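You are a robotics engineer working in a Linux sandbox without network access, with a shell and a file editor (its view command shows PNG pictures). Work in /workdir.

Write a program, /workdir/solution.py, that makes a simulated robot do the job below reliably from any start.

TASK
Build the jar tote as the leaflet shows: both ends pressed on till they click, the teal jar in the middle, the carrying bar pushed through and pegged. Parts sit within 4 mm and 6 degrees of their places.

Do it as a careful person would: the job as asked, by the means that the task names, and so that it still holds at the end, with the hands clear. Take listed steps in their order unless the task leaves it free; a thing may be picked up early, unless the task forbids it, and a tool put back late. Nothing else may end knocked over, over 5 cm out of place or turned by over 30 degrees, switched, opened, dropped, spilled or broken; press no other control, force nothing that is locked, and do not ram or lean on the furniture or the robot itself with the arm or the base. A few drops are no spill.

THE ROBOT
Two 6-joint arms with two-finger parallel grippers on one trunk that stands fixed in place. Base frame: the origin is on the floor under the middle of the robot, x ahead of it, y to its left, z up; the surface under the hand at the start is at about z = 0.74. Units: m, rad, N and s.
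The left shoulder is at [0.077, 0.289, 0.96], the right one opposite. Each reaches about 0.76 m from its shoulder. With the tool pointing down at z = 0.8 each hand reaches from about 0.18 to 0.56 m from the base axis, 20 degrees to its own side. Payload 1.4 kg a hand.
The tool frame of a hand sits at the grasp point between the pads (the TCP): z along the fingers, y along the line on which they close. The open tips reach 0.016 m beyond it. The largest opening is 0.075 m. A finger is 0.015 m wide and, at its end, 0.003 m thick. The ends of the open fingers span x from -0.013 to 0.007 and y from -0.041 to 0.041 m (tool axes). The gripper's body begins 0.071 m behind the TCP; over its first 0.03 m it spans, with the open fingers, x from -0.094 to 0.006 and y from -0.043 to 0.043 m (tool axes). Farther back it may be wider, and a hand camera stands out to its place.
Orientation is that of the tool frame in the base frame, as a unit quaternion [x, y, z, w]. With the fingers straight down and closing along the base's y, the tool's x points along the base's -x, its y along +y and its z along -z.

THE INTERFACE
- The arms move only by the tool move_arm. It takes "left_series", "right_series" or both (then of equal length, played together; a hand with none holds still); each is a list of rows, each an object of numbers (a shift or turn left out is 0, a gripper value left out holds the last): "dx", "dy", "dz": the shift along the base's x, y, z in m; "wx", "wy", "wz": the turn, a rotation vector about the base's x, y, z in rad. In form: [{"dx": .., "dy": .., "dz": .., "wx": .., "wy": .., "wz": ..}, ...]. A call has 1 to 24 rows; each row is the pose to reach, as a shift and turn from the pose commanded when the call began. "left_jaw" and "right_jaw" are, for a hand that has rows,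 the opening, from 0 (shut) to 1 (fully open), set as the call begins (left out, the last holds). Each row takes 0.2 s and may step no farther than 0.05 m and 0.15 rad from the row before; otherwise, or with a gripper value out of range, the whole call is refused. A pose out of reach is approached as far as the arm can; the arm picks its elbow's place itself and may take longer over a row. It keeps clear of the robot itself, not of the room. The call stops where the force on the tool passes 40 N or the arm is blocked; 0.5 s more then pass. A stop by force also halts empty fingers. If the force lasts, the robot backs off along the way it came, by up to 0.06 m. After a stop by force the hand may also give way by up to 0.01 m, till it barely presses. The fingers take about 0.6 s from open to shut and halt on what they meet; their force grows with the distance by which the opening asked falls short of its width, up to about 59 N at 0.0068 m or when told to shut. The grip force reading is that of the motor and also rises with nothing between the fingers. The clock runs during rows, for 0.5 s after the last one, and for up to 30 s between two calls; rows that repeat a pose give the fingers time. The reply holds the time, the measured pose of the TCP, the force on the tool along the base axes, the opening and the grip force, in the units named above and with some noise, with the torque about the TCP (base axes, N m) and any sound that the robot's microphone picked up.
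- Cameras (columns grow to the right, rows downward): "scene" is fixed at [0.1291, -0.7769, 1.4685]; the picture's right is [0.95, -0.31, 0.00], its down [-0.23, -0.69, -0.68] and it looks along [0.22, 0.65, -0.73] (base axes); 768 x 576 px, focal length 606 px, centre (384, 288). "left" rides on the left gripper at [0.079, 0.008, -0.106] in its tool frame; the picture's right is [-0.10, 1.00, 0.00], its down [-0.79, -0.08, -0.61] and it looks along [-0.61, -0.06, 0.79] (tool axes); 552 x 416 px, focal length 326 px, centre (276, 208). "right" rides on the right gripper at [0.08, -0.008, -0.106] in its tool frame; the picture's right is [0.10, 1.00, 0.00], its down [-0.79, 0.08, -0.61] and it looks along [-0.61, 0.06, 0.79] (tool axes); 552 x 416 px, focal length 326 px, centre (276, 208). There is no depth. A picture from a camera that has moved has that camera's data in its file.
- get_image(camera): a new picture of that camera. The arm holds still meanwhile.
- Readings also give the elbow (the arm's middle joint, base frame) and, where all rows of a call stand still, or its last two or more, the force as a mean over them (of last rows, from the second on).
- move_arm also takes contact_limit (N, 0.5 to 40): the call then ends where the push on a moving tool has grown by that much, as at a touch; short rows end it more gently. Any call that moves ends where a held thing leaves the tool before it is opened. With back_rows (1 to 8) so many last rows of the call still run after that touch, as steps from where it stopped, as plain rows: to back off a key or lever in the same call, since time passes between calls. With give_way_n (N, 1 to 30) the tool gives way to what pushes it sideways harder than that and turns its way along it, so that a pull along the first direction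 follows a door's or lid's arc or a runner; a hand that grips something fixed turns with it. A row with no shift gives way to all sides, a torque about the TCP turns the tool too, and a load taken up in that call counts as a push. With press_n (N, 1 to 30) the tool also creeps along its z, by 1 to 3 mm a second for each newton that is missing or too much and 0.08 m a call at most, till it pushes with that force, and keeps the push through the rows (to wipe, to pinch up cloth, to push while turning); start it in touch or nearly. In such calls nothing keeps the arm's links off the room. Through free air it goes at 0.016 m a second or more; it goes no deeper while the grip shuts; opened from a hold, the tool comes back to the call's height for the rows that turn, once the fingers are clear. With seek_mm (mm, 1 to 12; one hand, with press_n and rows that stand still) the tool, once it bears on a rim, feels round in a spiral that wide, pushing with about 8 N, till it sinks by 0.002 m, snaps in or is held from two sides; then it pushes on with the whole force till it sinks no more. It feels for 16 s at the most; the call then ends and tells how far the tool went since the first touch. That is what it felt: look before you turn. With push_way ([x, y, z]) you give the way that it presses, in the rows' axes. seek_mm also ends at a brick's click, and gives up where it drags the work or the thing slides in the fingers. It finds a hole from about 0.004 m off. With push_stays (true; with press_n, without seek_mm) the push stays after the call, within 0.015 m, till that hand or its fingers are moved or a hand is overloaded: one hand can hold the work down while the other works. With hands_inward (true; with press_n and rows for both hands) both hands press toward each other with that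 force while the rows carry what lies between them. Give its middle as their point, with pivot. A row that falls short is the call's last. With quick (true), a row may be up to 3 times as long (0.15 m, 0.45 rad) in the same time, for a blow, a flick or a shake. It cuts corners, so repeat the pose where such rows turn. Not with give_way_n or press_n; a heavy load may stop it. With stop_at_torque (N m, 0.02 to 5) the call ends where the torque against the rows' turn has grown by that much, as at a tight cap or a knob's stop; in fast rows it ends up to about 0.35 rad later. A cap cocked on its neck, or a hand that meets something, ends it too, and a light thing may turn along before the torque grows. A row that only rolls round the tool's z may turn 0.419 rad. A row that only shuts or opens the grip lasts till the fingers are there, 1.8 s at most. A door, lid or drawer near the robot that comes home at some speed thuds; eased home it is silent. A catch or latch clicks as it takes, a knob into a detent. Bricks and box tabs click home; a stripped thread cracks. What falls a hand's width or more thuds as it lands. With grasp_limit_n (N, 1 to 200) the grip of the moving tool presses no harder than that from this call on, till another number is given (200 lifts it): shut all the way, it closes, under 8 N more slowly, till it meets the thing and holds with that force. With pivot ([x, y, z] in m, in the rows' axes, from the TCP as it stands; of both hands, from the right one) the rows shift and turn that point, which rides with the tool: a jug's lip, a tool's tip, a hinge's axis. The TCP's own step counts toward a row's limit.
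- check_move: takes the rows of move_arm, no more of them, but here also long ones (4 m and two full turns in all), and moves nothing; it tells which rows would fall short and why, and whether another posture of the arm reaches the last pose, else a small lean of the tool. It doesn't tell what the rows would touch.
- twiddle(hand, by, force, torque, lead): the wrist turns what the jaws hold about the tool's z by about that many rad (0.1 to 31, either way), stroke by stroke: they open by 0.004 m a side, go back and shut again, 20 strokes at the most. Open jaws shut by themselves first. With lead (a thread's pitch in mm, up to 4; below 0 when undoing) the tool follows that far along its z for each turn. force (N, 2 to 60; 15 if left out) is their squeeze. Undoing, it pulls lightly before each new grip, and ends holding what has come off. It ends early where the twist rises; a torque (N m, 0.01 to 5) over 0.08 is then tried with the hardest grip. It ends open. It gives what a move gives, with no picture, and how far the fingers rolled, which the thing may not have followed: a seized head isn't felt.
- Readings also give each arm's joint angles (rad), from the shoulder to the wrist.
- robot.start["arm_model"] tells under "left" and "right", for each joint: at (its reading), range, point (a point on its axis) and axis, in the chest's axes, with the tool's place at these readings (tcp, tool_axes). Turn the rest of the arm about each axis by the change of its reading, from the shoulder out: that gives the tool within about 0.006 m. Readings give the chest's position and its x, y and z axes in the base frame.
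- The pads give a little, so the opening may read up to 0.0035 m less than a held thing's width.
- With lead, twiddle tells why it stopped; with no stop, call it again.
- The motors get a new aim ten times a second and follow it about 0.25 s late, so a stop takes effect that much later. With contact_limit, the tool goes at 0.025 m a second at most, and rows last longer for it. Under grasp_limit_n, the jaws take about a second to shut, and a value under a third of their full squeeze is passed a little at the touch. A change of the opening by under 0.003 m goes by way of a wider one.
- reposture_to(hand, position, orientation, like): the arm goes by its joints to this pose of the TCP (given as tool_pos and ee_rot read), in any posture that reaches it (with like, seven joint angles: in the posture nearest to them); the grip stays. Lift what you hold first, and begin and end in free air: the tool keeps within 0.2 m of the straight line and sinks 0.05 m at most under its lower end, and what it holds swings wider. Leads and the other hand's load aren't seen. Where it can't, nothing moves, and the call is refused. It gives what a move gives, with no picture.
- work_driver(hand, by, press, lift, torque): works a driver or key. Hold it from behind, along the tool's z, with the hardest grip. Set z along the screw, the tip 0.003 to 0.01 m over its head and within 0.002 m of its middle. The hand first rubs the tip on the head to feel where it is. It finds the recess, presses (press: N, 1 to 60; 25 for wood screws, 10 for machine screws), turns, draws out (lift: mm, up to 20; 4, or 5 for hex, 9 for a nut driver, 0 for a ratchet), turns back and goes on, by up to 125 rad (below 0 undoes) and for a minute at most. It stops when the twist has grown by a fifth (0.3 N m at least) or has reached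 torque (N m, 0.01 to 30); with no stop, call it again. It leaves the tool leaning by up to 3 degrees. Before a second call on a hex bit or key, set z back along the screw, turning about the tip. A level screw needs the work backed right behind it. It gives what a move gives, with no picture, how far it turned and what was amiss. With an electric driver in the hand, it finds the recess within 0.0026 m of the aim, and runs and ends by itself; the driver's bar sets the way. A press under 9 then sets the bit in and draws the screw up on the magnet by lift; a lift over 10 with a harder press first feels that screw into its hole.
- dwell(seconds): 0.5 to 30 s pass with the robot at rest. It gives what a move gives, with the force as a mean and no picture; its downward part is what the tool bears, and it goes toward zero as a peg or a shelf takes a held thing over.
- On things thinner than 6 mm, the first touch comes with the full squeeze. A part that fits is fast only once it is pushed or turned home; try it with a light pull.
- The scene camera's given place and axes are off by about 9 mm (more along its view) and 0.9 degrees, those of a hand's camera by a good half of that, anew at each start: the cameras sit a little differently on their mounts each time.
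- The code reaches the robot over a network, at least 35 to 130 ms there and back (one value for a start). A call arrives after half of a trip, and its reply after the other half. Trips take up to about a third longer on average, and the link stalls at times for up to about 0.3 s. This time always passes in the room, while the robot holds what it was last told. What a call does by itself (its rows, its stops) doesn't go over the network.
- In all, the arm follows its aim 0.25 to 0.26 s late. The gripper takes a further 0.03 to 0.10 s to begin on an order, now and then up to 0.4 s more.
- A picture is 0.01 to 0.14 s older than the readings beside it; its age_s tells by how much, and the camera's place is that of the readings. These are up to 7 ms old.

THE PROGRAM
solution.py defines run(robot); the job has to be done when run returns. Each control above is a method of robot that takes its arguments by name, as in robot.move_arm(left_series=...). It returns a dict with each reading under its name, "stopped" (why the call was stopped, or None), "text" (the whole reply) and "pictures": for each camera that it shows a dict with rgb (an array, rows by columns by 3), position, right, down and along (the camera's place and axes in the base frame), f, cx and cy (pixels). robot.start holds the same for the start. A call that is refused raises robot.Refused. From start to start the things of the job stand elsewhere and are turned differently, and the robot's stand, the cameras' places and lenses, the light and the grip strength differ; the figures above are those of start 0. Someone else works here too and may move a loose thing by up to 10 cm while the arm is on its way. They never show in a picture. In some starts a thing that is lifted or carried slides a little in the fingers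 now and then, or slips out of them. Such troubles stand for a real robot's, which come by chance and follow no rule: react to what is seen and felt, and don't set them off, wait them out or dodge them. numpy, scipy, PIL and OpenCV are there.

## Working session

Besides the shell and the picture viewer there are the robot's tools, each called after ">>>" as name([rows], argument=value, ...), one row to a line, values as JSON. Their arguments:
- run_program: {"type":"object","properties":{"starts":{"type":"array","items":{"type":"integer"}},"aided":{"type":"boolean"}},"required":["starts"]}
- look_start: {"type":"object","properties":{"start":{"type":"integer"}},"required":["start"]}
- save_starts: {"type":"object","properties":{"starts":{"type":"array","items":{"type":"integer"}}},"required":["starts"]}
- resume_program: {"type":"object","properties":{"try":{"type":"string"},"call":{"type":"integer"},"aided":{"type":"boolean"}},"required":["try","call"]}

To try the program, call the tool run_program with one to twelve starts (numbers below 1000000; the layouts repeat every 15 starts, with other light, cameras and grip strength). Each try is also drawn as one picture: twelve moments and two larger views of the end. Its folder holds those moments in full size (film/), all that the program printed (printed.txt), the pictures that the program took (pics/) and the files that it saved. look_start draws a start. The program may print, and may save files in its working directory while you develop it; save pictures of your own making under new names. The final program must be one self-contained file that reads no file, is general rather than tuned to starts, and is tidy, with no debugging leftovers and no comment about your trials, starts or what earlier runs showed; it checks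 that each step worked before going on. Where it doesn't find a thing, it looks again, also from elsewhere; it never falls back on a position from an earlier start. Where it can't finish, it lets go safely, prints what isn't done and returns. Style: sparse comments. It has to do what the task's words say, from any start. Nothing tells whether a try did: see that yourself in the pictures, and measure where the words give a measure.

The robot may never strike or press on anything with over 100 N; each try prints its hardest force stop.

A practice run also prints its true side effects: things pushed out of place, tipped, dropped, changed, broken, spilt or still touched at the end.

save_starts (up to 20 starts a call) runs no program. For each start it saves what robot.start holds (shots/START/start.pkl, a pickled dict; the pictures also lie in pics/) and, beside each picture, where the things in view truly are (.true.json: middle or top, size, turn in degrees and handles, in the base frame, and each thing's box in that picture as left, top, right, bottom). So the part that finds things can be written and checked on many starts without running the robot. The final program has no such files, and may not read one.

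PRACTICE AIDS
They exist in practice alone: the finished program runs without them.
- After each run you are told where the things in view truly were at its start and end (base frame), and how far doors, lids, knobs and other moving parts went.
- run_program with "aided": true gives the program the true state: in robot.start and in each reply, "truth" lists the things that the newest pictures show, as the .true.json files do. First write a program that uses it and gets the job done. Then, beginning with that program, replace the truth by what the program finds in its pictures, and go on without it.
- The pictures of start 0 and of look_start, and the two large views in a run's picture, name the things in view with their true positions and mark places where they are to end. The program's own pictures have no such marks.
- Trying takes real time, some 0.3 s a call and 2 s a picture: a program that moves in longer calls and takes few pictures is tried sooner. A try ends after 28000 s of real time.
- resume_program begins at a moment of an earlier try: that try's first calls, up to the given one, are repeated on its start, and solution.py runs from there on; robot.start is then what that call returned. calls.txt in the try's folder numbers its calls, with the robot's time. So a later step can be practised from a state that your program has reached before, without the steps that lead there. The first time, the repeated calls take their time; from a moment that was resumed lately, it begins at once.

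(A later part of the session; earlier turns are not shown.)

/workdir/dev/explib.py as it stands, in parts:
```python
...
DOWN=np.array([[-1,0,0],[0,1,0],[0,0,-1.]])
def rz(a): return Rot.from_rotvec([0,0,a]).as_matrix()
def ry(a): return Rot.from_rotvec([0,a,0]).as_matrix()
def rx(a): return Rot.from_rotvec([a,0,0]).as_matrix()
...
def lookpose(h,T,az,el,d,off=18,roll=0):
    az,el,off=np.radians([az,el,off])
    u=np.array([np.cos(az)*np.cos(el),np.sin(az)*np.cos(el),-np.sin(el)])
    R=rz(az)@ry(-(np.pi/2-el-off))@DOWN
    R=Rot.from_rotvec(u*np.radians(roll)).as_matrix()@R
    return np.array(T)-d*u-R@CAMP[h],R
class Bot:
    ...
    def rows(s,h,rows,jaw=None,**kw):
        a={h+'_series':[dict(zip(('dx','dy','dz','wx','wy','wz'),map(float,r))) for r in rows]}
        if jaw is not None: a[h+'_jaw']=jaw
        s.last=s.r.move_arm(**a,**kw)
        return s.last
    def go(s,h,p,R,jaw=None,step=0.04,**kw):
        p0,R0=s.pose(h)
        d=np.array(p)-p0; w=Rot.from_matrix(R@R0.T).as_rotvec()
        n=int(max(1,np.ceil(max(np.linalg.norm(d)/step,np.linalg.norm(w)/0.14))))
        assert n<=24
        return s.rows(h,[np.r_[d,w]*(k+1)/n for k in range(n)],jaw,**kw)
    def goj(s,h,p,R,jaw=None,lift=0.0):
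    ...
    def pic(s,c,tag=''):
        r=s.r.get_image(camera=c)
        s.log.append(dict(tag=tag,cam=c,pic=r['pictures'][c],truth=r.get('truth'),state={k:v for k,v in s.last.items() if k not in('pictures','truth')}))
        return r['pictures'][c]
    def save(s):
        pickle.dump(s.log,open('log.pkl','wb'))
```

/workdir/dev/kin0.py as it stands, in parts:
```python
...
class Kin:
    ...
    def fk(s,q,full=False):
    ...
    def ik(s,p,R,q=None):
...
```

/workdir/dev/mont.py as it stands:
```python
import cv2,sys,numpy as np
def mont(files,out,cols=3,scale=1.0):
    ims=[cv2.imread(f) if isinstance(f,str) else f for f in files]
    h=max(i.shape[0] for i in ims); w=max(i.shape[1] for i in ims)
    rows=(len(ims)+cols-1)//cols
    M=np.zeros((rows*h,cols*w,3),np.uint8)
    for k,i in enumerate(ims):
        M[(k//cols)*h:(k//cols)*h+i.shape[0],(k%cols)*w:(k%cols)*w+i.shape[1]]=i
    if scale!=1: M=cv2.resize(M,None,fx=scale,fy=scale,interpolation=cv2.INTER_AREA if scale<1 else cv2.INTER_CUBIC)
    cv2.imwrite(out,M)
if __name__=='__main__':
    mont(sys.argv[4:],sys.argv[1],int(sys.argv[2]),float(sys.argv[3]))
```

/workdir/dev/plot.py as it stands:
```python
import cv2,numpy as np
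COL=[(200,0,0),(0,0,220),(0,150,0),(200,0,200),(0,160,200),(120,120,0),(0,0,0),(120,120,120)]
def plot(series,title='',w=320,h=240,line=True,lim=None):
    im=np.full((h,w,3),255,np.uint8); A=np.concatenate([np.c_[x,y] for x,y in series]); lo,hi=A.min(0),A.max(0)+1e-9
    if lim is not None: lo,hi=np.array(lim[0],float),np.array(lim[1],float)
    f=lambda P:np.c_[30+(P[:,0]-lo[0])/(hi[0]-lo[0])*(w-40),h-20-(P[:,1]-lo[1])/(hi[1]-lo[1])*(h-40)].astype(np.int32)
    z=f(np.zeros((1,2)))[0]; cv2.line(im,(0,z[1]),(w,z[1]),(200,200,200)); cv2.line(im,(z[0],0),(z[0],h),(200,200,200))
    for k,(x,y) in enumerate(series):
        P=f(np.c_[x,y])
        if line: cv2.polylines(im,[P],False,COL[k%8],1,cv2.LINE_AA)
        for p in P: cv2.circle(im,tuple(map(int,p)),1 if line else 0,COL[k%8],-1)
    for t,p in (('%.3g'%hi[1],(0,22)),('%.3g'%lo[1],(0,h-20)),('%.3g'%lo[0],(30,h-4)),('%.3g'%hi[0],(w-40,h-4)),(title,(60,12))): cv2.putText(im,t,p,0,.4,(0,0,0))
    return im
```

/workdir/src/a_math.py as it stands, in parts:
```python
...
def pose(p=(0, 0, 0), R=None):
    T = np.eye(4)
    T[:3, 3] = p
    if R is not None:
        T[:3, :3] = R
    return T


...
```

```bash
cd /workdir; cat dev/truth.py; python dev/truth.py; cat dev/cal.py
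```

```text
import json,glob,sys
def truth(s):
    out={}
    for c in ('scene','left','right'):
        for t in json.load(open(f'/workdir/shots/{s}/pics/000_{c}.true.json'))['things']:
            out[(t['name'],tuple(t['centre']))]=t
    return list(out.values())
if __name__=='__main__':
    for s in range(15):
        print('--- start',s)
        T=truth(s)
        names=sorted(set(t['name'] for t in T))
        for n in names:
            print('  %-14s'%n[:14],' '.join('(%.3f %.3f %.3f y%d%s)'%(*t['centre'],t.get('yaw',999),' T%d'%t['tilt'] if t.get('tilt') else '') for t in T if t['name']==n))
--- start 0
  carrying bar   (0.402 -0.235 0.748 y-5)
  leaflet        (0.713 0.013 0.873 y-87)
  painted jar    (0.447 -0.324 0.770 y-41) (0.257 -0.313 0.770 y3) (0.330 -0.315 0.770 y-101)
  peg block      (0.295 -0.405 0.754 y-90)
  side slat      (0.481 -0.038 0.754 y-93) (0.293 0.004 0.754 y-90) (0.237 0.205 0.754 y-94) (0.396 0.268 0.754 y96)
  slotted stand  (0.513 0.224 0.758 y-99)
  tote end       (0.519 0.258 0.833 y-99) (0.508 0.189 0.833 y-99)
  tote floor     (0.384 -0.024 0.751 y-91)
  turned peg     (0.240 -0.507 0.766 y113) (0.310 -0.492 0.766 y152)
--- start 1
  carrying bar   (0.463 -0.240 0.748 y1)
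  painted jar    (0.592 -0.336 0.770 y25) (0.329 -0.330 0.770 y2) (0.484 -0.337 0.770 y36)
  peg block      (0.345 -0.405 0.754 y-90)
  side slat      (0.576 -0.059 0.754 y-89) (0.620 -0.039 0.754 y-92) (0.294 0.154 0.754 y87) (0.353 0.271 0.754 y94)
  slotted stand  (0.538 0.227 0.758 y-53)
  small pink t-s (0.422 -0.606 0.766 y999)
  tote end       (0.517 0.255 0.833 y-53) (0.559 0.199 0.833 y-53)
  tote floor     (0.439 -0.076 0.751 y-82)
  turned peg     (0.328 -0.275 0.766 y73) (0.282 -0.466 0.766 y-100)
--- start 2
  carrying bar   (0.464 -0.240 0.748 y0)
  painted jar    (0.506 -0.341 0.770 y32) (0.321 -0.298 0.770 y6) (0.421 -0.304 0.770 y-2)
  peg block      (0.345 -0.405 0.754 y-90)
  side slat      (0.526 -0.049 0.754 y-81) (0.597 -0.046 0.754 y-86) (0.279 0.177 0.754 y-92) (0.421 0.220 0.754 y-83)
  slotted stand  (0.541 0.213 0.758 y-72)
  small pink t-s (0.422 -0.606 0.766 y999)
  tote end       (0.530 0.246 0.833 y-72) (0.552 0.179 0.833 y-72)
  tote floor     (0.411 -0.065 0.751 y-98)
  turned peg     (0.264 -0.322 0.766 y137) (0.299 -0.486 0.766 y41)
--- start 3
  carrying bar   (0.418 -0.243 0.748 y1)
  leaflet        (0.741 -0.157 0.873 y-87)
  painted jar    (0.561 -0.305 0.770 y49) (0.331 -0.308 0.770 y-32) (0.445 -0.321 0.770 y31)
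  peg block      (0.322 -0.397 0.754 y-81)
  side slat      (0.555 -0.078 0.754 y-86) (0.599 -0.042 0.754 y-87) (0.326 0.135 0.754 y102) (0.532 0.343 0.754 y-14)
  slotted stand  (0.545 0.193 0.758 y-107)
  tote end       (0.555 0.226 0.833 y-107) (0.534 0.160 0.833 y-107)
  tote floor     (0.454 -0.069 0.751 y-87)
  turned peg     (0.329 -0.458 0.766 y49) (0.348 -0.393 0.772 y9)
--- start 4
  carrying bar   (0.450 -0.146 0.748 y-1)
  painted jar    (0.510 -0.255 0.770 y-29) (0.327 -0.214 0.770 y-10) (0.406 -0.233 0.770 y-2)
  peg block      (0.345 -0.305 0.754 y-90)
  side slat      (0.551 0.039 0.754 y-83) (0.596 0.052 0.754 y-90) (0.301 0.316 0.754 y-82) (0.417 0.303 0.754 y-93)
  slotted stand  (0.520 0.354 0.758 y-92)
  tote end       (0.521 0.389 0.833 y-92) (0.519 0.319 0.833 y-92)
  tote floor     (0.384 0.016 0.751 y-128)
  turned peg     (0.266 -0.309 0.766 y137) (0.273 -0.195 0.766 y57)
--- start 5
  carrying bar   (0.477 -0.174 0.748 y-2)
  leaflet        (0.743 0.004 0.873 y-92)
  painted jar    (0.517 -0.261 0.770 y152) (0.317 -0.278 0.770 y114) (0.430 -0.247 0.770 y-84)
  peg block      (0.345 -0.355 0.754 y-90)
  side slat      (0.547 -0.019 0.754 y-91) (0.593 0.040 0.754 y-86) (0.320 0.291 0.754 y-90) (0.354 0.331 0.754 y92)
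  slotted stand  (0.496 0.284 0.758 y-102)
  tote end       (0.503 0.318 0.833 y-102) (0.488 0.250 0.833 y-102)
  tote floor     (0.443 0.000 0.751 y85)
  turned peg     (0.260 -0.102 0.766 y-31) (0.326 -0.102 0.766 y-88)
--- start 6
  carrying bar   (0.436 -0.241 0.748 y1)
  painted jar    (0.524 -0.344 0.770 y28) (0.297 -0.328 0.770 y0) (0.388 -0.311 0.770 y3)
  peg block      (0.321 -0.410 0.754 y-103)
  side slat      (0.515 -0.064 0.754 y-88) (0.585 -0.037 0.754 y-94) (0.292 0.061 0.754 y-82) (0.431 0.275 0.754 y103)
  slotted stand  (0.572 0.225 0.758 y-102)
  tote end       (0.579 0.259 0.833 y-102) (0.564 0.190 0.833 y-102)
  tote floor     (0.411 -0.039 0.751 y-88)
  turned peg     (0.303 -0.434 0.772 y-88 T4) (0.276 -0.116 0.766 y-175)
--- start 7
  carrying bar   (0.398 -0.147 0.748 y0)
  painted jar    (0.535 -0.219 0.770 y97) (0.280 -0.214 0.770 y-10) (0.444 -0.239 0.770 y-130)
  peg block      (0.295 -0.305 0.754 y-90)
  side slat      (0.591 -0.016 0.754 y-82) (0.527 0.064 0.754 y-83) (0.246 0.156 0.754 y-94) (0.305 0.392 0.754 y98)
  slotted stand  (0.434 0.299 0.758 y-79)
  tote end       (0.427 0.333 0.833 y-79) (0.441 0.264 0.833 y-79)
  tote floor     (0.368 0.015 0.751 y-88)
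  turned peg     (0.390 -0.306 0.766 y72) (0.213 -0.256 0.766 y147)
--- start 8
  carrying bar   (0.450 -0.245 0.748 y0)
  painted jar    (0.508 -0.329 0.770 y102) (0.285 -0.311 0.770 y-35) (0.370 -0.313 0.770 y-27)
  peg block      (0.345 -0.405 0.754 y-90)
  side slat      (0.542 -0.076 0.754 y90) (0.605 -0.067 0.754 y-87) (0.276 0.215 0.754 y-89) (0.500 0.330 0.754 y-177)
  slotted stand  (0.521 0.168 0.758 y-106)
  tote end       (0.531 0.201 0.833 y-106) (0.512 0.134 0.833 y-106)
  tote floor     (0.434 -0.069 0.751 y-87)
  turned peg     (0.262 -0.386 0.766 y23) (0.313 -0.175 0.766 y57)
--- start 9
  carrying bar   (0.454 -0.244 0.748 y-1)
  painted jar    (0.562 -0.339 0.770 y12) (0.333 -0.335 0.770 y10) (0.453 -0.310 0.770 y18)
  peg block      (0.345 -0.405 0.754 y-90)
  side slat      (0.514 0.097 0.754 y3) (0.595 -0.083 0.754 y-80) (0.404 0.278 0.754 y83) (0.324 0.222 0.754 y-94)
  slotted stand  (0.547 0.242 0.758 y-69)
  small pink t-s (0.422 -0.606 0.766 y999)
  tote end       (0.535 0.275 0.833 y-69) (0.560 0.209 0.833 y-69)
  tote floor     (0.425 -0.077 0.751 y-125)
  turned peg     (0.326 -0.490 0.766 y66) (0.485 -0.491 0.766 y-12)
--- start 10
  carrying bar   (0.505 -0.246 0.748 y1)
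  painted jar    (0.570 -0.322 0.770 y25) (0.340 -0.313 0.770 y63) (0.452 -0.367 0.770 y-31)
  peg block      (0.345 -0.405 0.754 y-90)
  side slat      (0.552 -0.050 0.754 y93) (0.616 -0.087 0.754 y-95) (0.287 0.134 0.754 y-93) (0.354 0.225 0.754 y-87)
  slotted stand  (0.540 0.207 0.758 y-62)
  tote end       (0.524 0.238 0.833 y-62) (0.557 0.176 0.833 y-62)
  tote floor     (0.422 -0.079 0.751 y-91)
  turned peg     (0.296 -0.146 0.766 y76) (0.299 -0.476 0.766 y-126)
--- start 11
  carrying bar   (0.400 -0.195 0.748 y0)
  leaflet        (0.713 -0.032 0.873 y-91)
  painted jar    (0.440 -0.263 0.770 y-113) (0.249 -0.286 0.770 y173) (0.347 -0.263 0.770 y-135)
  peg block      (0.295 -0.355 0.754 y-90)
  side slat      (0.414 -0.141 0.754 y0) (0.562 0.055 0.754 y-79) (0.382 0.306 0.754 y111) (0.253 0.121 0.754 y-85)
  slotted stand  (0.521 0.273 0.758 y-84)
  tote end       (0.518 0.308 0.833 y-84) (0.525 0.238 0.833 y-84)
  tote floor     (0.401 0.033 0.751 y-97)
  turned peg     (0.248 -0.145 0.766 y28) (0.233 -0.411 0.766 y166)
--- start 12
  carrying bar   (0.376 -0.147 0.748 y-2)
  leaflet        (0.711 -0.024 0.873 y-89)
  painted jar    (0.490 -0.283 0.770 y-35) (0.283 -0.261 0.770 y-168) (0.374 -0.267 0.770 y-22)
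  peg block      (0.295 -0.355 0.754 y-90)
  side slat      (0.476 0.023 0.754 y-79) (0.586 0.013 0.754 y-89) (0.270 0.322 0.754 y87) (0.456 0.370 0.754 y-180)
  slotted stand  (0.413 0.254 0.758 y-88)
  tote end       (0.411 0.289 0.833 y-88) (0.414 0.219 0.833 y-88)
  tote floor     (0.319 0.024 0.751 y-113)
  turned peg     (0.283 -0.411 0.766 y26) (0.278 -0.313 0.766 y-93)
--- start 13
  carrying bar   (0.461 -0.239 0.748 y-4)
  painted jar    (0.524 -0.309 0.770 y27) (0.320 -0.307 0.770 y12) (0.417 -0.315 0.770 y2)
  peg block      (0.345 -0.405 0.754 y-90)
  side slat      (0.512 -0.026 0.754 y93) (0.594 0.042 0.754 y-80) (0.311 0.169 0.754 y93) (0.367 0.233 0.754 y-85)
  slotted stand  (0.477 0.217 0.758 y-96)
  tote end       (0.480 0.252 0.833 y-96) (0.473 0.182 0.833 y-96)
  tote floor     (0.414 -0.052 0.751 y-96)
  turned peg     (0.318 -0.104 0.766 y61) (0.269 -0.244 0.766 y-54)
--- start 14
  carrying bar   (0.450 -0.245 0.748 y0)
  leaflet        (0.714 -0.100 0.873 y-89)
  painted jar    (0.544 -0.342 0.770 y20) (0.296 -0.294 0.770 y-91) (0.462 -0.360 0.770 y-34)
  peg block      (0.345 -0.405 0.754 y-90)
  side slat      (0.304 -0.050 0.754 y91) (0.522 -0.068 0.754 y-82) (0.302 0.252 0.754 y-94) (0.443 0.250 0.754 y100)
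  slotted stand  (0.570 0.230 0.758 y-86)
  tote end       (0.567 0.265 0.833 y-86) (0.572 0.195 0.833 y-86)
  tote floor     (0.422 -0.080 0.751 y-90)
  turned peg     (0.350 -0.337 0.766 y25) (0.399 -0.284 0.766 y71)
from shape0 import *
from kin0 import Kin,J
import pickle
from scipy.optimize import least_squares
np.set_printoptions(precision=2,suppress=True,linewidth=200)
U=np.repeat([MM,DEG],3)
d0=pickle.load(open('/workdir/shots/0/start.pkl','rb'))
def grav(k,q):
    p,R,Jm,P,Ax=k.fk(q,True)
    # rough masses: upper arm, forearm, wrist, gripper
    ms=[(1,1.2,(P[1]+P[2])/2),(2,1.0,(P[2]+P[3])/2),(3,.45,P[4]),(4,.4,P[5]),(5,.6,p+R@np.array([-.044,0,-.09]))]
    return np.array([sum(m*np.cross(c-P[j],[0,0,-9.81])@Ax[j] for i,m,c in ms if i>=j) for j in range(6)])
for st in (0,13):
    th,L,G2=pickle.load(open(f'cal{st}.pkl','rb'))
    for h in ('right','left'):
        k=Kin(d0,h); D=[l for l in L if l['cam']==h and l['tag']!='jaw']
        Ms=[]
        for l in D:
            s=l['state']; T=pose(s[h+'_tool_pos'],Rotation.from_quat(s[h+'_ee_rot']).as_matrix()); Ms.append(inv(T)@campose(l['pic']))
        M=pose(np.mean([m[:3,3] for m in Ms],0),Rotation.from_matrix([m[:3,:3] for m in Ms]).mean().as_matrix())
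        print(st,h,'mount',M[:3,3]*1000,np.std([gap(M,m)/U for m in Ms],0))
        for l in D:
            T=campose(l['pic'])@inv(M); q0=np.array(l['state'][h+'_joint angles'])[J]
            l['q'],e=k.ik(T[:3,3],T[:3,:3],q0); l['g']=grav(k,l['q']); l['dq']=l['q']-q0
        print(' ik-reading',np.mean([l['dq'] for l in D],0)*1000,np.std([l['dq'] for l in D],0)*1000)
        R_=[l for l in D if l['tag']=='rand']; S_=[l for l in D if l['tag']=='step']
        def model(x,l):
            p,R=k.fk(l['q']+x[:6]*DEG+x[6:12]*DEG*l['g']); return nudge(x[18:24]*U)@pose(p,R)@M@nudge(x[12:18]*U)
        for name,sg in (('off',[3]*6+[1e-6]*6+[4]*3+[.5]*3+[1e-3]*6),('off+sag',[3]*6+[1]*6+[4]*3+[.5]*3+[1e-3]*6),('+base',[3]*6+[1]*6+[4]*3+[.5]*3+[2]*3+[.5]*3)):
            sg=np.array(sg)
            def res(x): return np.r_[np.concatenate([np.linalg.solve(np.linalg.cholesky(l['cov']+np.diag((U*[.5,.5,.5,.15,.15,.15])**2)),gap(model(x,l),l['C'])) for l in R_+S_[:1]]),x/sg]
            r=least_squares(res,np.zeros(24),loss='soft_l1'); x=r.x
            E=np.array([gap(model(x,l),l['C'])/U for l in R_])
            print(' ',name,'cost %.0f'%r.cost,x[:6],x[6:12],x[12:18],x[18:],'\n     rms',np.sqrt((E**2).mean(0)))
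        E=np.array([gap(model(x,l)@inv(M),l['C']@inv(M))/U for l in S_]); print('   steps tcp sd',E.std(0),'mean',E.mean(0))
        E=np.array([gap(model(x,l)@inv(M),l['C']@inv(M))/U for l in R_]); print('   rand tcp sd',E.std(0),' meas sd',np.median([np.sqrt(np.diag(l['cov']))/U for l in R_],0))
        if (st,h) in ((0,'left'),(13,'right')):
            np.set_printoptions(precision=1,suppress=True,linewidth=200,formatter={'float':lambda v:'%5.1f'%v})
            p0,R0=k.fk(S_[0]['q']); cmd=p0.copy(); steps=[np.zeros(3)]+[np.eye(3)[ax]*d*.001 for ax in range(3) for d in (1,1,2,2,-1,-1,-2,-2,-2,-2,2,2)]
            for l,s in zip(S_,steps):
                cmd=cmd+s; qc,_=k.ik(cmd,R0,S_[0]['q'])
                e=gap(model(x,l)@inv(M),l['C']@inv(M)); Jm=k.fk(l['q'],True)[2]
                print('cmd',(qc-S_[0]['q'])*1000,'read',(l['q']-S_[0]['q'])*1000,'err',np.linalg.solve(Jm,e)*1000,e[:3]*1000)
            np.set_printoptions(precision=2,suppress=True,linewidth=200,formatter={})
```

```bash
cd /workdir; cat solution.py; cat dev/fr3.py | head -60; ls runs/006_start0 runs/007_start0; head -c 1500 runs/006_start0/calls.txt
```

```text
import sys; sys.path.insert(0,'/workdir/dev')
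from explib import *
from shape0 import campose,pose,inv
def run(robot):
    b=Bot(robot); out=[]; rng=np.random.default_rng(0)
    K=b.kin
    b.go('left',[0.3,0.3,.96],DOWN); b.go('right',[0.3,-0.3,.96],DOWN)
    for h,sg in (('left',1),('right',-1)):
        b.goj(h,[.36,sg*.14,.88+(.08 if h=='left' else 0)],ry(-.1)@DOWN)
    M={h:inv(pose(*b.pose(h)))@campose(b.pic(h)) for h in K}
    def read():
        o={}
        for h in K:
            T=campose(robot.get_image(camera=h)['pictures'][h])@inv(M[h]); o[h]=K[h].ik(T[:3,3],T[:3,:3],b.q(h))[0]
        return o
    q=read()
    def send(path):
        a={}
        for h in K:
            p0,R0=K[h].fk(q[h]); a[h+'_series']=[]
            for c in path[h]:
                p1,R1=K[h].fk(c); v=np.r_[p1-p0,Rot.from_matrix(R1@R0.T).as_rotvec()]
                a[h+'_series'].append(dict(zip(('dx','dy','dz','wx','wy','wz'),map(float,v))))
            q[h]=path[h][-1]
        b.last=robot.move_arm(**a)
    S=np.array([.6,1,-1,1,1,1]); lag={h:[] for h in K}
    for d in (.06,-.06,.06,-.06):
        send({h:[q[h]+S*d*f for f in (.33,.67,1,1)] for h in K}); r=read()
        for h in K: lag[h].append(q[h]-r[h])
    mid={h:np.mean(lag[h],0) for h in K}
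    for h in K: print(h,np.array(lag[h])*1000)
    D=np.array([6,14,10,8,8,8])*.001; r0=dict(r)
    for t in range(110):
        A={h:D*rng.uniform(.9,3.2,6)*np.where(r[h]+rng.normal(0,.01,6)>r0[h],-1,1)*(rng.random(6)<.6) for h in K}
        c={h:r[h]+mid[h] for h in K}
        send({h:[c[h],c[h]+A[h],c[h],c[h]] for h in K}); r2=read()
        out.append({h:(A[h],r2[h]-r[h]) for h in K}); r=r2
    pickle.dump(out,open('log.pkl','wb'))
import pickle,numpy as np
from plot import plot
from mont import mont
ims=[]
for st in (0,7):
    O=pickle.load(open(f'/workdir/runs/007_start{st}/log.pkl','rb'))
    for h in ('right','left'):
        A=np.array([o[h][0] for o in O])*1000; D=np.array([o[h][1] for o in O])*1000
        for j in range(6):
            im=plot([(A[:,j],D[:,j])]*1,f'{st} {h} J{j}',320,260,line=False); 
            import cv2
            ims.append(cv2.erode(im,np.ones((2,2))))
mont(ims,'m1.png',6)
runs/006_start0:
calls.txt
film
film.png
log.pkl
pics
printed.txt
solution.py

runs/007_start0:
calls.txt
film
film.png
log.pkl
pics
printed.txt
solution.py
1 1.6 s move_arm
2 3.1 s move_arm
3 4.3 s move_arm
4 5.7 s move_arm
5 6.4 s move_arm
6 6.5 s get_image
7 6.5 s get_image
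8 7.3 s move_arm
9 7.4 s get_image
10 7.4 s get_image
11 8.2 s move_arm
12 8.3 s get_image
13 8.3 s get_image
14 9.1 s move_arm
15 9.2 s get_image
16 9.2 s get_image
17 10.0 s move_arm
18 10.0 s get_image
19 10.1 s get_image
20 10.9 s move_arm
21 10.9 s get_image
22 11.0 s get_image
23 11.7 s move_arm
24 11.8 s get_image
25 11.8 s get_image
26 12.6 s move_arm
27 12.7 s get_image
28 12.7 s get_image
29 13.5 s move_arm
30 13.6 s get_image
31 13.6 s get_image
32 14.4 s move_arm
33 14.4 s get_image
34 14.5 s get_image
35 15.3 s move_arm
36 15.3 s get_image
37 15.4 s get_image
38 16.1 s move_arm
39 16.2 s get_image
40 16.3 s get_image
41 17.0 s move_arm
42 17.1 s get_image
43 17.1 s get_image
44 17.9 s move_arm
45 18.0 s get_image
46 18.0 s get_image
47 18.8 s move_arm
48 18.9 s get_image
49 18.9 s get_image
50 19.7 s move_arm
51 19.7 s get_image
52 19.8 s get_image
53 20.6 s move_arm
54 20.6 s get_image
55 20.7 s get_image
56 21.5 s move_arm
57 21.5 s get_image
58 21.6 s get_image
59 22.4 s move_arm
60 22.4 s get_image
61 22.5 s get_image
62 23.2 s move_arm
63 23.3 s get_image
64 23.4 s get_image
65 24.1 s move_arm
66 24.2 s get_image
67 24.2 s get_image
68 25.0 s move_arm
69 25.1 s get_image
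70 25.1 s get_image
71 26.0 s move_arm
72 26.1 s get_image
73 26.1 s get_image
74 26.9 s move_arm
75 26.9 s get_image
76 27.0 s get_image
77 27.8 s move_arm
78 27.8 s get_
```

```bash
cd /workdir; export OMP_NUM_THREADS=1 OPENBLAS_NUM_THREADS=1; cat runs/006_start0/solution.py; cat dev/fr.py; head -c 2500 runs/006_start0/printed.txt
```

```text
import sys; sys.path.insert(0,'/workdir/dev')
from explib import *
def run(robot):
    b=Bot(robot); out=[]
    K=b.kin
    b.go('left',[0.3,0.3,.96],DOWN); b.go('right',[0.3,-0.3,.96],DOWN)
    for P in ((.33,.2,.9,0),(.43,.12,.88,.3)):
        for h,sg in (('left',1),('right',-1)):
            b.goj(h,[P[0],sg*P[1],P[2]+(.08 if h=='left' else 0)],ry(-P[3])@DOWN)
        q={h:K[h].ik(*b.pose(h),b.q(h))[0] for h in K}
        seq=[.003]*14+[-.003]*22+[.003]*16+[-.012]*5+[.012]*5+[0]*3+[-.03,.03,-.03,.03,-.06,.06]
        for d in seq:
            a={}
            for h in K:
                p0,R0=K[h].fk(q[h]); q[h]=q[h]+d*np.array([.5,1,-1,1,1,1])*(1 if h=='right' else -1); p1,R1=K[h].fk(q[h])
                v=np.r_[p1-p0,Rot.from_matrix(R1@R0.T).as_rotvec()]
                a[h+'_series']=[dict(zip(('dx','dy','dz','wx','wy','wz'),map(float,v*f))) for f in ((1,) if abs(d)<.02 else (.5,1))]
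            b.last=r=robot.move_arm(**a)
            pics={h:{k:v for k,v in robot.get_image(camera=h)['pictures'][h].items() if k!='rgb'} for h in K} if P[3]==0 else None
            out.append((dict(q),{k:v for k,v in r.items() if k!='pictures'},pics))
    pickle.dump(out,open('log.pkl','wb'))
from shape0 import *
from kin0 import Kin,J
import pickle
from plot import plot
from mont import mont
np.set_printoptions(precision=2,suppress=True,linewidth=200)
U=np.repeat([MM,DEG],3)
d0=pickle.load(open('/workdir/shots/0/start.pkl','rb')); ims=[]
for st in (0,7,12):
    O=pickle.load(open(f'/workdir/runs/006_start{st}/log.pkl','rb')); n=len(O)//2
    for h in ('right','left'):
        k=Kin(d0,h); Ts=[pose(r[h+'_tool_pos'],Rotation.from_quat(r[h+'_ee_rot']).as_matrix()) for q,r,_ in O]
        Ms=[inv(T)@campose(o[2][h]) for T,o in zip(Ts[:n],O)]
        M=pose(np.mean([m[:3,3] for m in Ms],0),Rotation.from_matrix([m[:3,:3] for m in Ms]).mean().as_matrix())
        print(st,h,M[:3,3]*1000,np.std([gap(M,m)/U for m in Ms],0))
        Q=np.array([k.ik(T[:3,3],T[:3,:3],o[0][h])[0] for T,o in zip(Ts,O)]); C=np.array([o[0][h] for o in O]); Qr=np.array([o[1][h+'_joint angles'] for o in O])[:,J]
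        print('   ik-read',(Q-Qr).mean(0)*1000,(Q-Qr).std(0)*1000,'fk-pos',np.mean([k.fk(q)[0]-T[:3,3] for q,T in zip(Qr,Ts)],0)*1000,np.std([k.fk(q)[0]-T[:3,3] for q,T in zip(Qr,Ts)],0)*1000)
        for j in range(6):
            ims.append(plot([(np.arange(n),(C-Q)[:n,j]*1000),(np.arange(n),(C-Q)[n:,j]*1000)],f'{st} {h} J{j} cmd-read',320,230))
mont(ims,'m1.png',6)
```

```bash
cd /workdir/dev; export OMP_NUM_THREADS=1 OPENBLAS_NUM_THREADS=1; cat > stiff.py <<'E'
from shape0 import *
from kin0 import Kin,J
import pickle
from plot import plot
from mont import mont
np.set_printoptions(precision=2,suppress=True,linewidth=200)
d0=pickle.load(open('/workdir/shots/0/start.pkl','rb')); ims=[]
for st in (0,7,12,28):
    O=pickle.load(open(f'/workdir/runs/006_start{st}/log.pkl','rb')); n=len(O)//2
    for h in ('right','left'):
        k=Kin(d0,h); Ts=[pose(r[h+'_tool_pos'],Rotation.from_quat(r[h+'_ee_rot']).as_matrix()) for q,r,_ in O]
        Q=np.array([k.ik(T[:3,3],T[:3,:3],o[0][h])[0] for T,o in zip(Ts,O)]); C=np.array([o[0][h] for o in O])
        tau=np.array([k.fk(q,True)[2].T@np.r_[o[1][h+'_force'],o[1][h+'_wrist_torque']] for q,o in zip(Q,O)])
        out=[]
        for j in range(6):
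            s=(C-Q)[:,j].copy(); t=tau[:,j].copy()
            tm=[t[:n].mean(),t[n:].mean()]
            for a in (s,t): a[:n]-=a[:n].mean(); a[n:]-=a[n:].mean()
            kp=(s@t)/(s@s); out.append((kp,np.std(t-kp*s),np.percentile(np.abs(t),85),np.percentile(np.abs(s),85)*1000,*tm))
            if st in(0,7): ims.append(plot([(s*1000,t)],f'{st} {h} J{j}',320,230))
        print(st,h); print(np.array(out).T)
mont(ims,'m1.png',6)
E
python stiff.py
```

```text
0 right
[[-25.44  18.92 -80.37  61.44   7.79 -10.01]
 [  0.2    0.25   0.51   0.41   0.1    0.06]
 [  0.36   0.45   1.23   0.8    0.16   0.12]
 [  6.74  15.4   12.2    9.93   9.32   9.63]
 [ -0.01   0.08   0.18   0.1    0.01  -0.01]
 [ -0.06   0.11   0.21   0.13   0.02  -0.02]]
0 left
[[-19.66  24.01 -73.35  64.71   5.68 -11.25]
 [  0.18   0.29   0.61   0.47   0.09   0.05]
 [  0.29   0.51   1.28   0.93   0.14   0.12]
 [  6.21  15.23  14.14  10.11   9.98   8.41]
 [ -0.01   0.04   0.03  -0.     0.     0.  ]
 [  0.02   0.01  -0.03  -0.04  -0.01   0.01]]
7 right
[[-27.27  24.58 -92.94  70.86   4.54 -11.  ]
 [  0.2    0.27   0.58   0.5    0.09   0.05]
 [  0.32   0.53   1.44   0.96   0.15   0.12]
 [  5.41  14.56  11.88   9.11  11.23   8.42]
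 [ -0.02   0.07   0.13   0.05   0.01  -0.01]
 [ -0.03   0.12   0.2    0.12   0.01  -0.02]]
7 left
[[-20.37  22.64 -76.95  65.27   5.12 -10.6 ]
 [  0.19   0.26   0.55   0.41   0.09   0.05]
 [  0.32   0.51   1.21   0.87   0.15   0.13]
 [  5.91  15.51  13.53  10.83  10.44   9.52]
 [  0.01   0.01  -0.03  -0.04  -0.01   0.  ]
 [ -0.     0.12   0.14   0.06  -0.    -0.01]]
12 right
[[-26.82  19.04 -72.63  62.35   6.92 -11.18]
 [  0.19   0.25   0.5    0.4    0.09   0.05]
 [  0.3    0.45   1.23   0.86   0.15   0.13]
 [  6.08  15.58  13.9   10.71   9.15   9.33]
 [  0.     0.04   0.14   0.09   0.01  -0.01]
 [ -0.04   0.13   0.23   0.14   0.01  -0.02]]
12 left
[[-17.54  24.86 -80.8   65.33   4.72 -11.11]
 [  0.2    0.25   0.56   0.46   0.09   0.05]
 [  0.3    0.51   1.25   0.89   0.14   0.13]
 [  5.67  14.89  13.88  10.53  10.46   9.13]
 [ -0.     0.02  -0.04  -0.04   0.01   0.  ]
 [  0.03   0.06   0.01  -0.02  -0.02   0.02]]
28 right
[[-24.54  20.28 -81.43  65.89   5.77 -10.42]
 [  0.2    0.24   0.58   0.43   0.1    0.05]
 [  0.31   0.51   1.32   0.93   0.16   0.13]
 [  5.09  15.43  12.89  10.42  10.01  10.03]
 [ -0.01   0.07   0.13   0.06   0.01  -0.01]
 [  0.     0.17   0.31   0.19  -0.01  -0.02]]
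28 left
[[-16.47  28.37 -91.14  79.14   4.72 -12.27]
 [  0.19   0.25   0.56   0.46   0.09   0.06]
 [  0.29   0.56   1.34   0.98   0.14   0.13]
 [  5.47  14.2   12.24   9.46   8.37   8.86]
 [  0.02   0.05   0.13   0.08  -0.    -0.  ]
 [ -0.02   0.04  -0.02  -0.04   0.01  -0.01]]
```

```bash
cd /workdir/dev; export OMP_NUM_THREADS=1 OPENBLAS_NUM_THREADS=1; python - <<'E'
import pickle,cv2,numpy as np
from mont import mont
L=pickle.load(open('../runs/005_start0/log.pkl','rb'))
D=[l for l in L if l['tag']=='jaw']
print([(l['cam'],l['state'][l['cam']+'_grip_width']) for l in D])
ims=[np.clip(255*(l['pic']['rgb'][::-1,::-1,::-1]/255.)**0.6,0,255).astype(np.uint8) for l in D]
mont([ims[i] for i in (0,2,4,5,7,9)],'m1.png',3)
E
```

```text
[('right', 0.0), ('right', 0.011), ('right', 0.0221), ('right', 0.045), ('right', 0.0751), ('left', 0.0003), ('left', 0.0107), ('left', 0.0218), ('left', 0.0447), ('left', 0.0749)]
```

View /workdir/dev/m1.png

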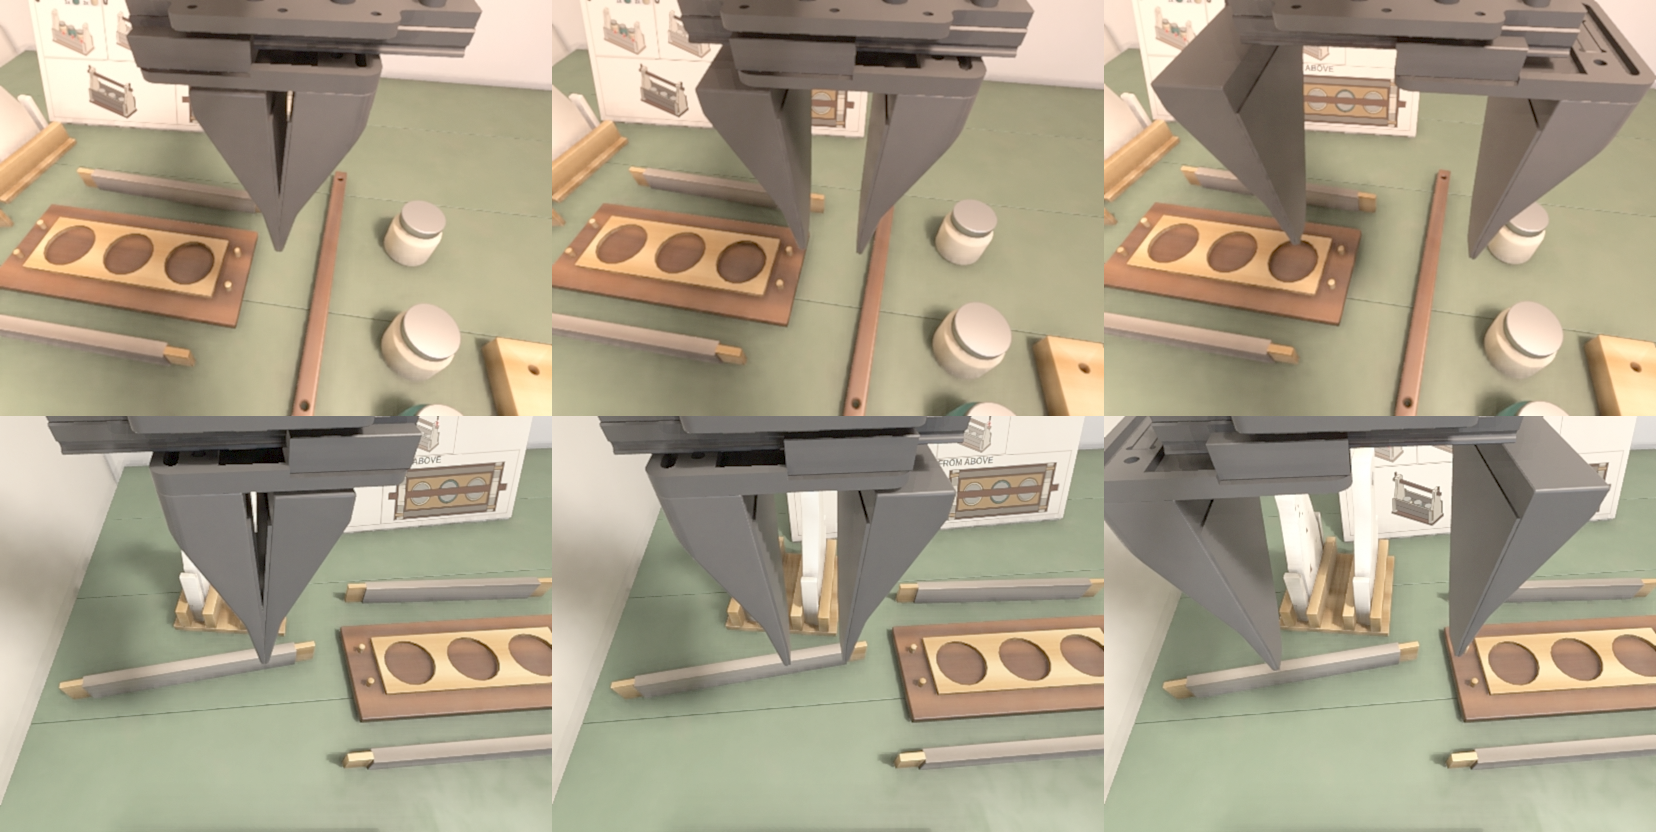

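```bash
cd /workdir; cat > solution.py <<'E'
import sys; sys.path.insert(0,'/workdir/dev')
from explib import *
def run(robot):
    b=Bot(robot)
    b.go('left',[0.3,0.3,.96],DOWN); b.go('right',[0.3,-0.3,.96],DOWN)
    b.goj('left',[.33,.13,.88],DOWN)
    p,R=lookpose('right',[.35,.12,.98],80,15,.36,off=12)
    print(p,R); b.goj('right',p,R)
    for a in (0,-45,-90,45,90):
        b.goj('left',[.33,.13,.88],rz(np.radians(a))@DOWN); b.pic('right','l%d'%a); b.pic('scene','l%d'%a)
    b.goj('left',[.33,.13,.88],DOWN,jaw=0); b.rows('left',[np.zeros(6)]*4); b.pic('right','shut')
    b.goj('right',[0.3,-0.3,.96],DOWN,jaw=0)
    b.save()
    out=[]
    for h,P,R in (('right',[.30,-.17,.775],DOWN),('right',[.33,-.17,.775],ry(-.5)@DOWN),('right',[.30,-.17,.775],rx(.4)@DOWN)):
        b.goj(h,np.array(P)+[0,0,.1],R); b.goj(h,P,R); b.pic(h,'pre')
        r=b.rows(h,[[0,0,-.02,0,0,0],[0,0,-.04,0,0,0]],contact_limit=4); print(r['text']); 
        o=[(0,{k:v for k,v in r.items() if k!='pictures'})]; z=0
        for d in [0,0]+[-.002]*8+[.002]*14:
            r=b.rows(h,[[0,0,d,0,0,0]]*3); z+=d; o.append((z,{k:v for k,v in r.items() if k!='pictures'}))
            print('%.3f'%z,r[h+'_tool_pos'],r[h+'_force'],r[h+'_wrist_torque'],r[h+'_joint angles'],r['stopped'])
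            if len(o)==11: b.pic(h,'press')
        out.append(o); b.go(h,np.array(P)+[0,0,.1],R)
    b.save(); pickle.dump(out,open('press.pkl','wb'))
E
```

```text
(no output)
```

>>> run_program(starts=[2], aided=true)

```text
start 2: the program ran to its end; ended at 126 s after 113 calls; force stops 0; side effects: none; picture: runs/008_start2/film.png
truly, at the start (base frame, m): tote floor middle [0.411, -0.065, 0.751], turned -98.0 degrees; turned peg middle [0.264, -0.322, 0.766], turned 137.0 degrees; turned peg middle [0.299, -0.486, 0.766], turned 41.0 degrees; side slat middle [0.526, -0.049, 0.754], turned -81.0 degrees; side slat middle [0.597, -0.046, 0.754], turned -86.0 degrees; side slat middle [0.279, 0.177, 0.754], turned -92.0 degrees; side slat middle [0.421, 0.22, 0.754], turned -83.0 degrees; painted jar middle [0.506, -0.341, 0.77], turned 32.0 degrees; painted jar middle [0.321, -0.298, 0.77], turned 6.0 degrees; painted jar middle [0.421, -0.304, 0.77], turned -2.0 degrees; carrying bar middle [0.464, -0.24, 0.748], turned 0.0 degrees; tote end middle [0.53, 0.246, 0.833], turned -72.0 degrees; tote end middle [0.552, 0.179, 0.833], turned -72.0 degrees; peg block middle [0.345, -0.405, 0.754], turned -90.0 degrees; slotted stand middle [0.541, 0.213, 0.758], turned -72.0 degrees; small pink t-shirt middle [0.422, -0.606, 0.766]
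truly, at the end (base frame, m): tote floor middle [0.413, -0.064, 0.751], turned -97.0 degrees; turned peg middle [0.264, -0.322, 0.766], turned 137.0 degrees; turned peg middle [0.299, -0.486, 0.766], turned 41.0 degrees; side slat middle [0.526, -0.049, 0.754], turned -81.0 degrees; side slat middle [0.597, -0.046, 0.754], turned -86.0 degrees; side slat middle [0.279, 0.177, 0.754], turned -92.0 degrees; side slat middle [0.421, 0.22, 0.754], turned -83.0 degrees; painted jar middle [0.506, -0.341, 0.77], turned 32.0 degrees; painted jar middle [0.321, -0.298, 0.77], turned 6.0 degrees; painted jar middle [0.421, -0.304, 0.77], turned -2.0 degrees; carrying bar middle [0.464, -0.24, 0.748], turned 0.0 degrees; tote end middle [0.53, 0.246, 0.833], turned -72.0 degrees; tote end middle [0.552, 0.179, 0.833], turned -72.0 degrees; slotted stand middle [0.541, 0.213, 0.758], turned -72.0 degrees; peg block middle [0.345, -0.405, 0.754], turned -90.0 degrees; leaflet middle [0.76, 0.023, 0.873], turned -84.0 degrees
.511, 0.0, 2.286, 0.255, 1.171, 0.246] None
-0.006 [0.3023, -0.1679, 0.7537] [0.0, -1.2, 5.4] [-0.07, 0.05, 0.05] [0.225, 0.513, 0.0, 2.286, 0.255, 1.171, 0.246] None
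-0.008 [0.3024, -0.1681, 0.7536] [-1.5, -1.2, 6.0] [-0.04, 0.05, -0.02] [0.225, 0.513, 0.0, 2.286, 0.255, 1.171, 0.246] None
-0.010 [0.3023, -0.168, 0.7535] [-1.1, -1.9, 8.5] [-0.04, 0.08, 0.01] [0.223, 0.515, 0.0, 2.286, 0.253, 1.168, 0.246] None
-0.012 [0.3024, -0.1678, 0.7532] [-1.5, -2.7, 11.7] [-0.1, -0.02, 0.02] [0.218, 0.518, 0.0, 2.286, 0.253, 1.157, 0.246] None
-0.014 [0.3024, -0.1678, 0.7531] [-1.0, -2.6, 12.7] [-0.01, -0.01, 0.04] [0.218, 0.518, 0.0, 2.286, 0.253, 1.157, 0.246] None
-0.016 [0.3024, -0.1678, 0.753] [-1.9, -4.3, 14.7] [-0.02, -0.05, 0.0] [0.215, 0.52, 0.0, 2.286, 0.251, 1.152, 0.246] None
-0.014 [0.3024, -0.1679, 0.7531] [-1.3, -4.4, 13.0] [0.02, -0.06, 0.06] [0.215, 0.52, 0.0, 2.286, 0.251, 1.152, 0.246] None
-0.012 [0.3024, -0.1678, 0.7531] [0.0, -2.8, 11.2] [-0.02, -0.03, 0.05] [0.215, 0.52, 0.0, 2.286, 0.251, 1.152, 0.246] None
-0.010 [0.3024, -0.1678, 0.7532] [0.5, -2.8, 9.2] [0.03, 0.0, -0.01] [0.215, 0.52, 0.0, 2.286, 0.251, 1.152, 0.246] None
-0.008 [0.3024, -0.1678, 0.7533] [1.2, -2.5, 6.3] [0.04, -0.02, 0.0] [0.215, 0.52, 0.0, 2.286, 0.251, 1.152, 0.246] None
-0.006 [0.3025, -0.1679, 0.7533] [-0.7, -2.5, 5.4] [0.04, -0.02, 0.01] [0.215, 0.52, 0.0, 2.285, 0.251, 1.152, 0.246] None
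-0.004 [0.3025, -0.1679, 0.7534] [1.2, -1.2, 4.3] [0.06, 0.04, -0.01] [0.215, 0.518, 0.0, 2.286, 0.251, 1.152, 0.246] None
-0.002 [0.3025, -0.1679, 0.7534] [1.9, -1.2, 1.9] [0.04, 0.06, -0.02] [0.215, 0.518, 0.0, 2.286, 0.253, 1.152, 0.246] None
0.000 [0.3025, -0.1679, 0.7535] [1.9, -1.0, 0.1] [0.07, 0.02, -0.02] [0.215, 0.518, 0.0, 2.286, 0.253, 1.152, 0.246] None
0.002 [0.303, -0.1689, 0.7537] [2.3, -1.5, -2.0] [0.03, 0.01, -0.01] [0.216, 0.515, 0.0, 2.286, 0.253, 1.162, 0.246] None
0.004 [0.3022, -0.1686, 0.7556] [1.4, 0.6, -1.5] [0.05, -0.04, -0.03] [0.22, 0.506, 0.0, 2.286, 0.262, 1.164, 0.244] None
0.006 [0.3022, -0.1683, 0.7579] [1.9, 0.1, -1.4] [0.05, 0.02, -0.02] [0.22, 0.497, 0.0, 2.286, 0.267, 1.164, 0.244] None
0.008 [0.3003, -0.1691, 0.7594] [1.3, 0.1, -1.0] [0.04, -0.05, -0.04] [0.22, 0.492, 0.0, 2.286, 0.281, 1.164, 0.243] None
0.010 [0.3001, -0.1689, 0.7613] [1.3, -0.9, -1.2] [0.09, -0.02, -0.04] [0.22, 0.485, 0.0, 2.286, 0.288, 1.164, 0.243] None
0.012 [0.2993, -0.1692, 0.7636] [1.3, 0.0, -0.9] [0.05, -0.05, -0.01] [0.22, 0.478, 0.0, 2.286, 0.3, 1.164, 0.243] None
```

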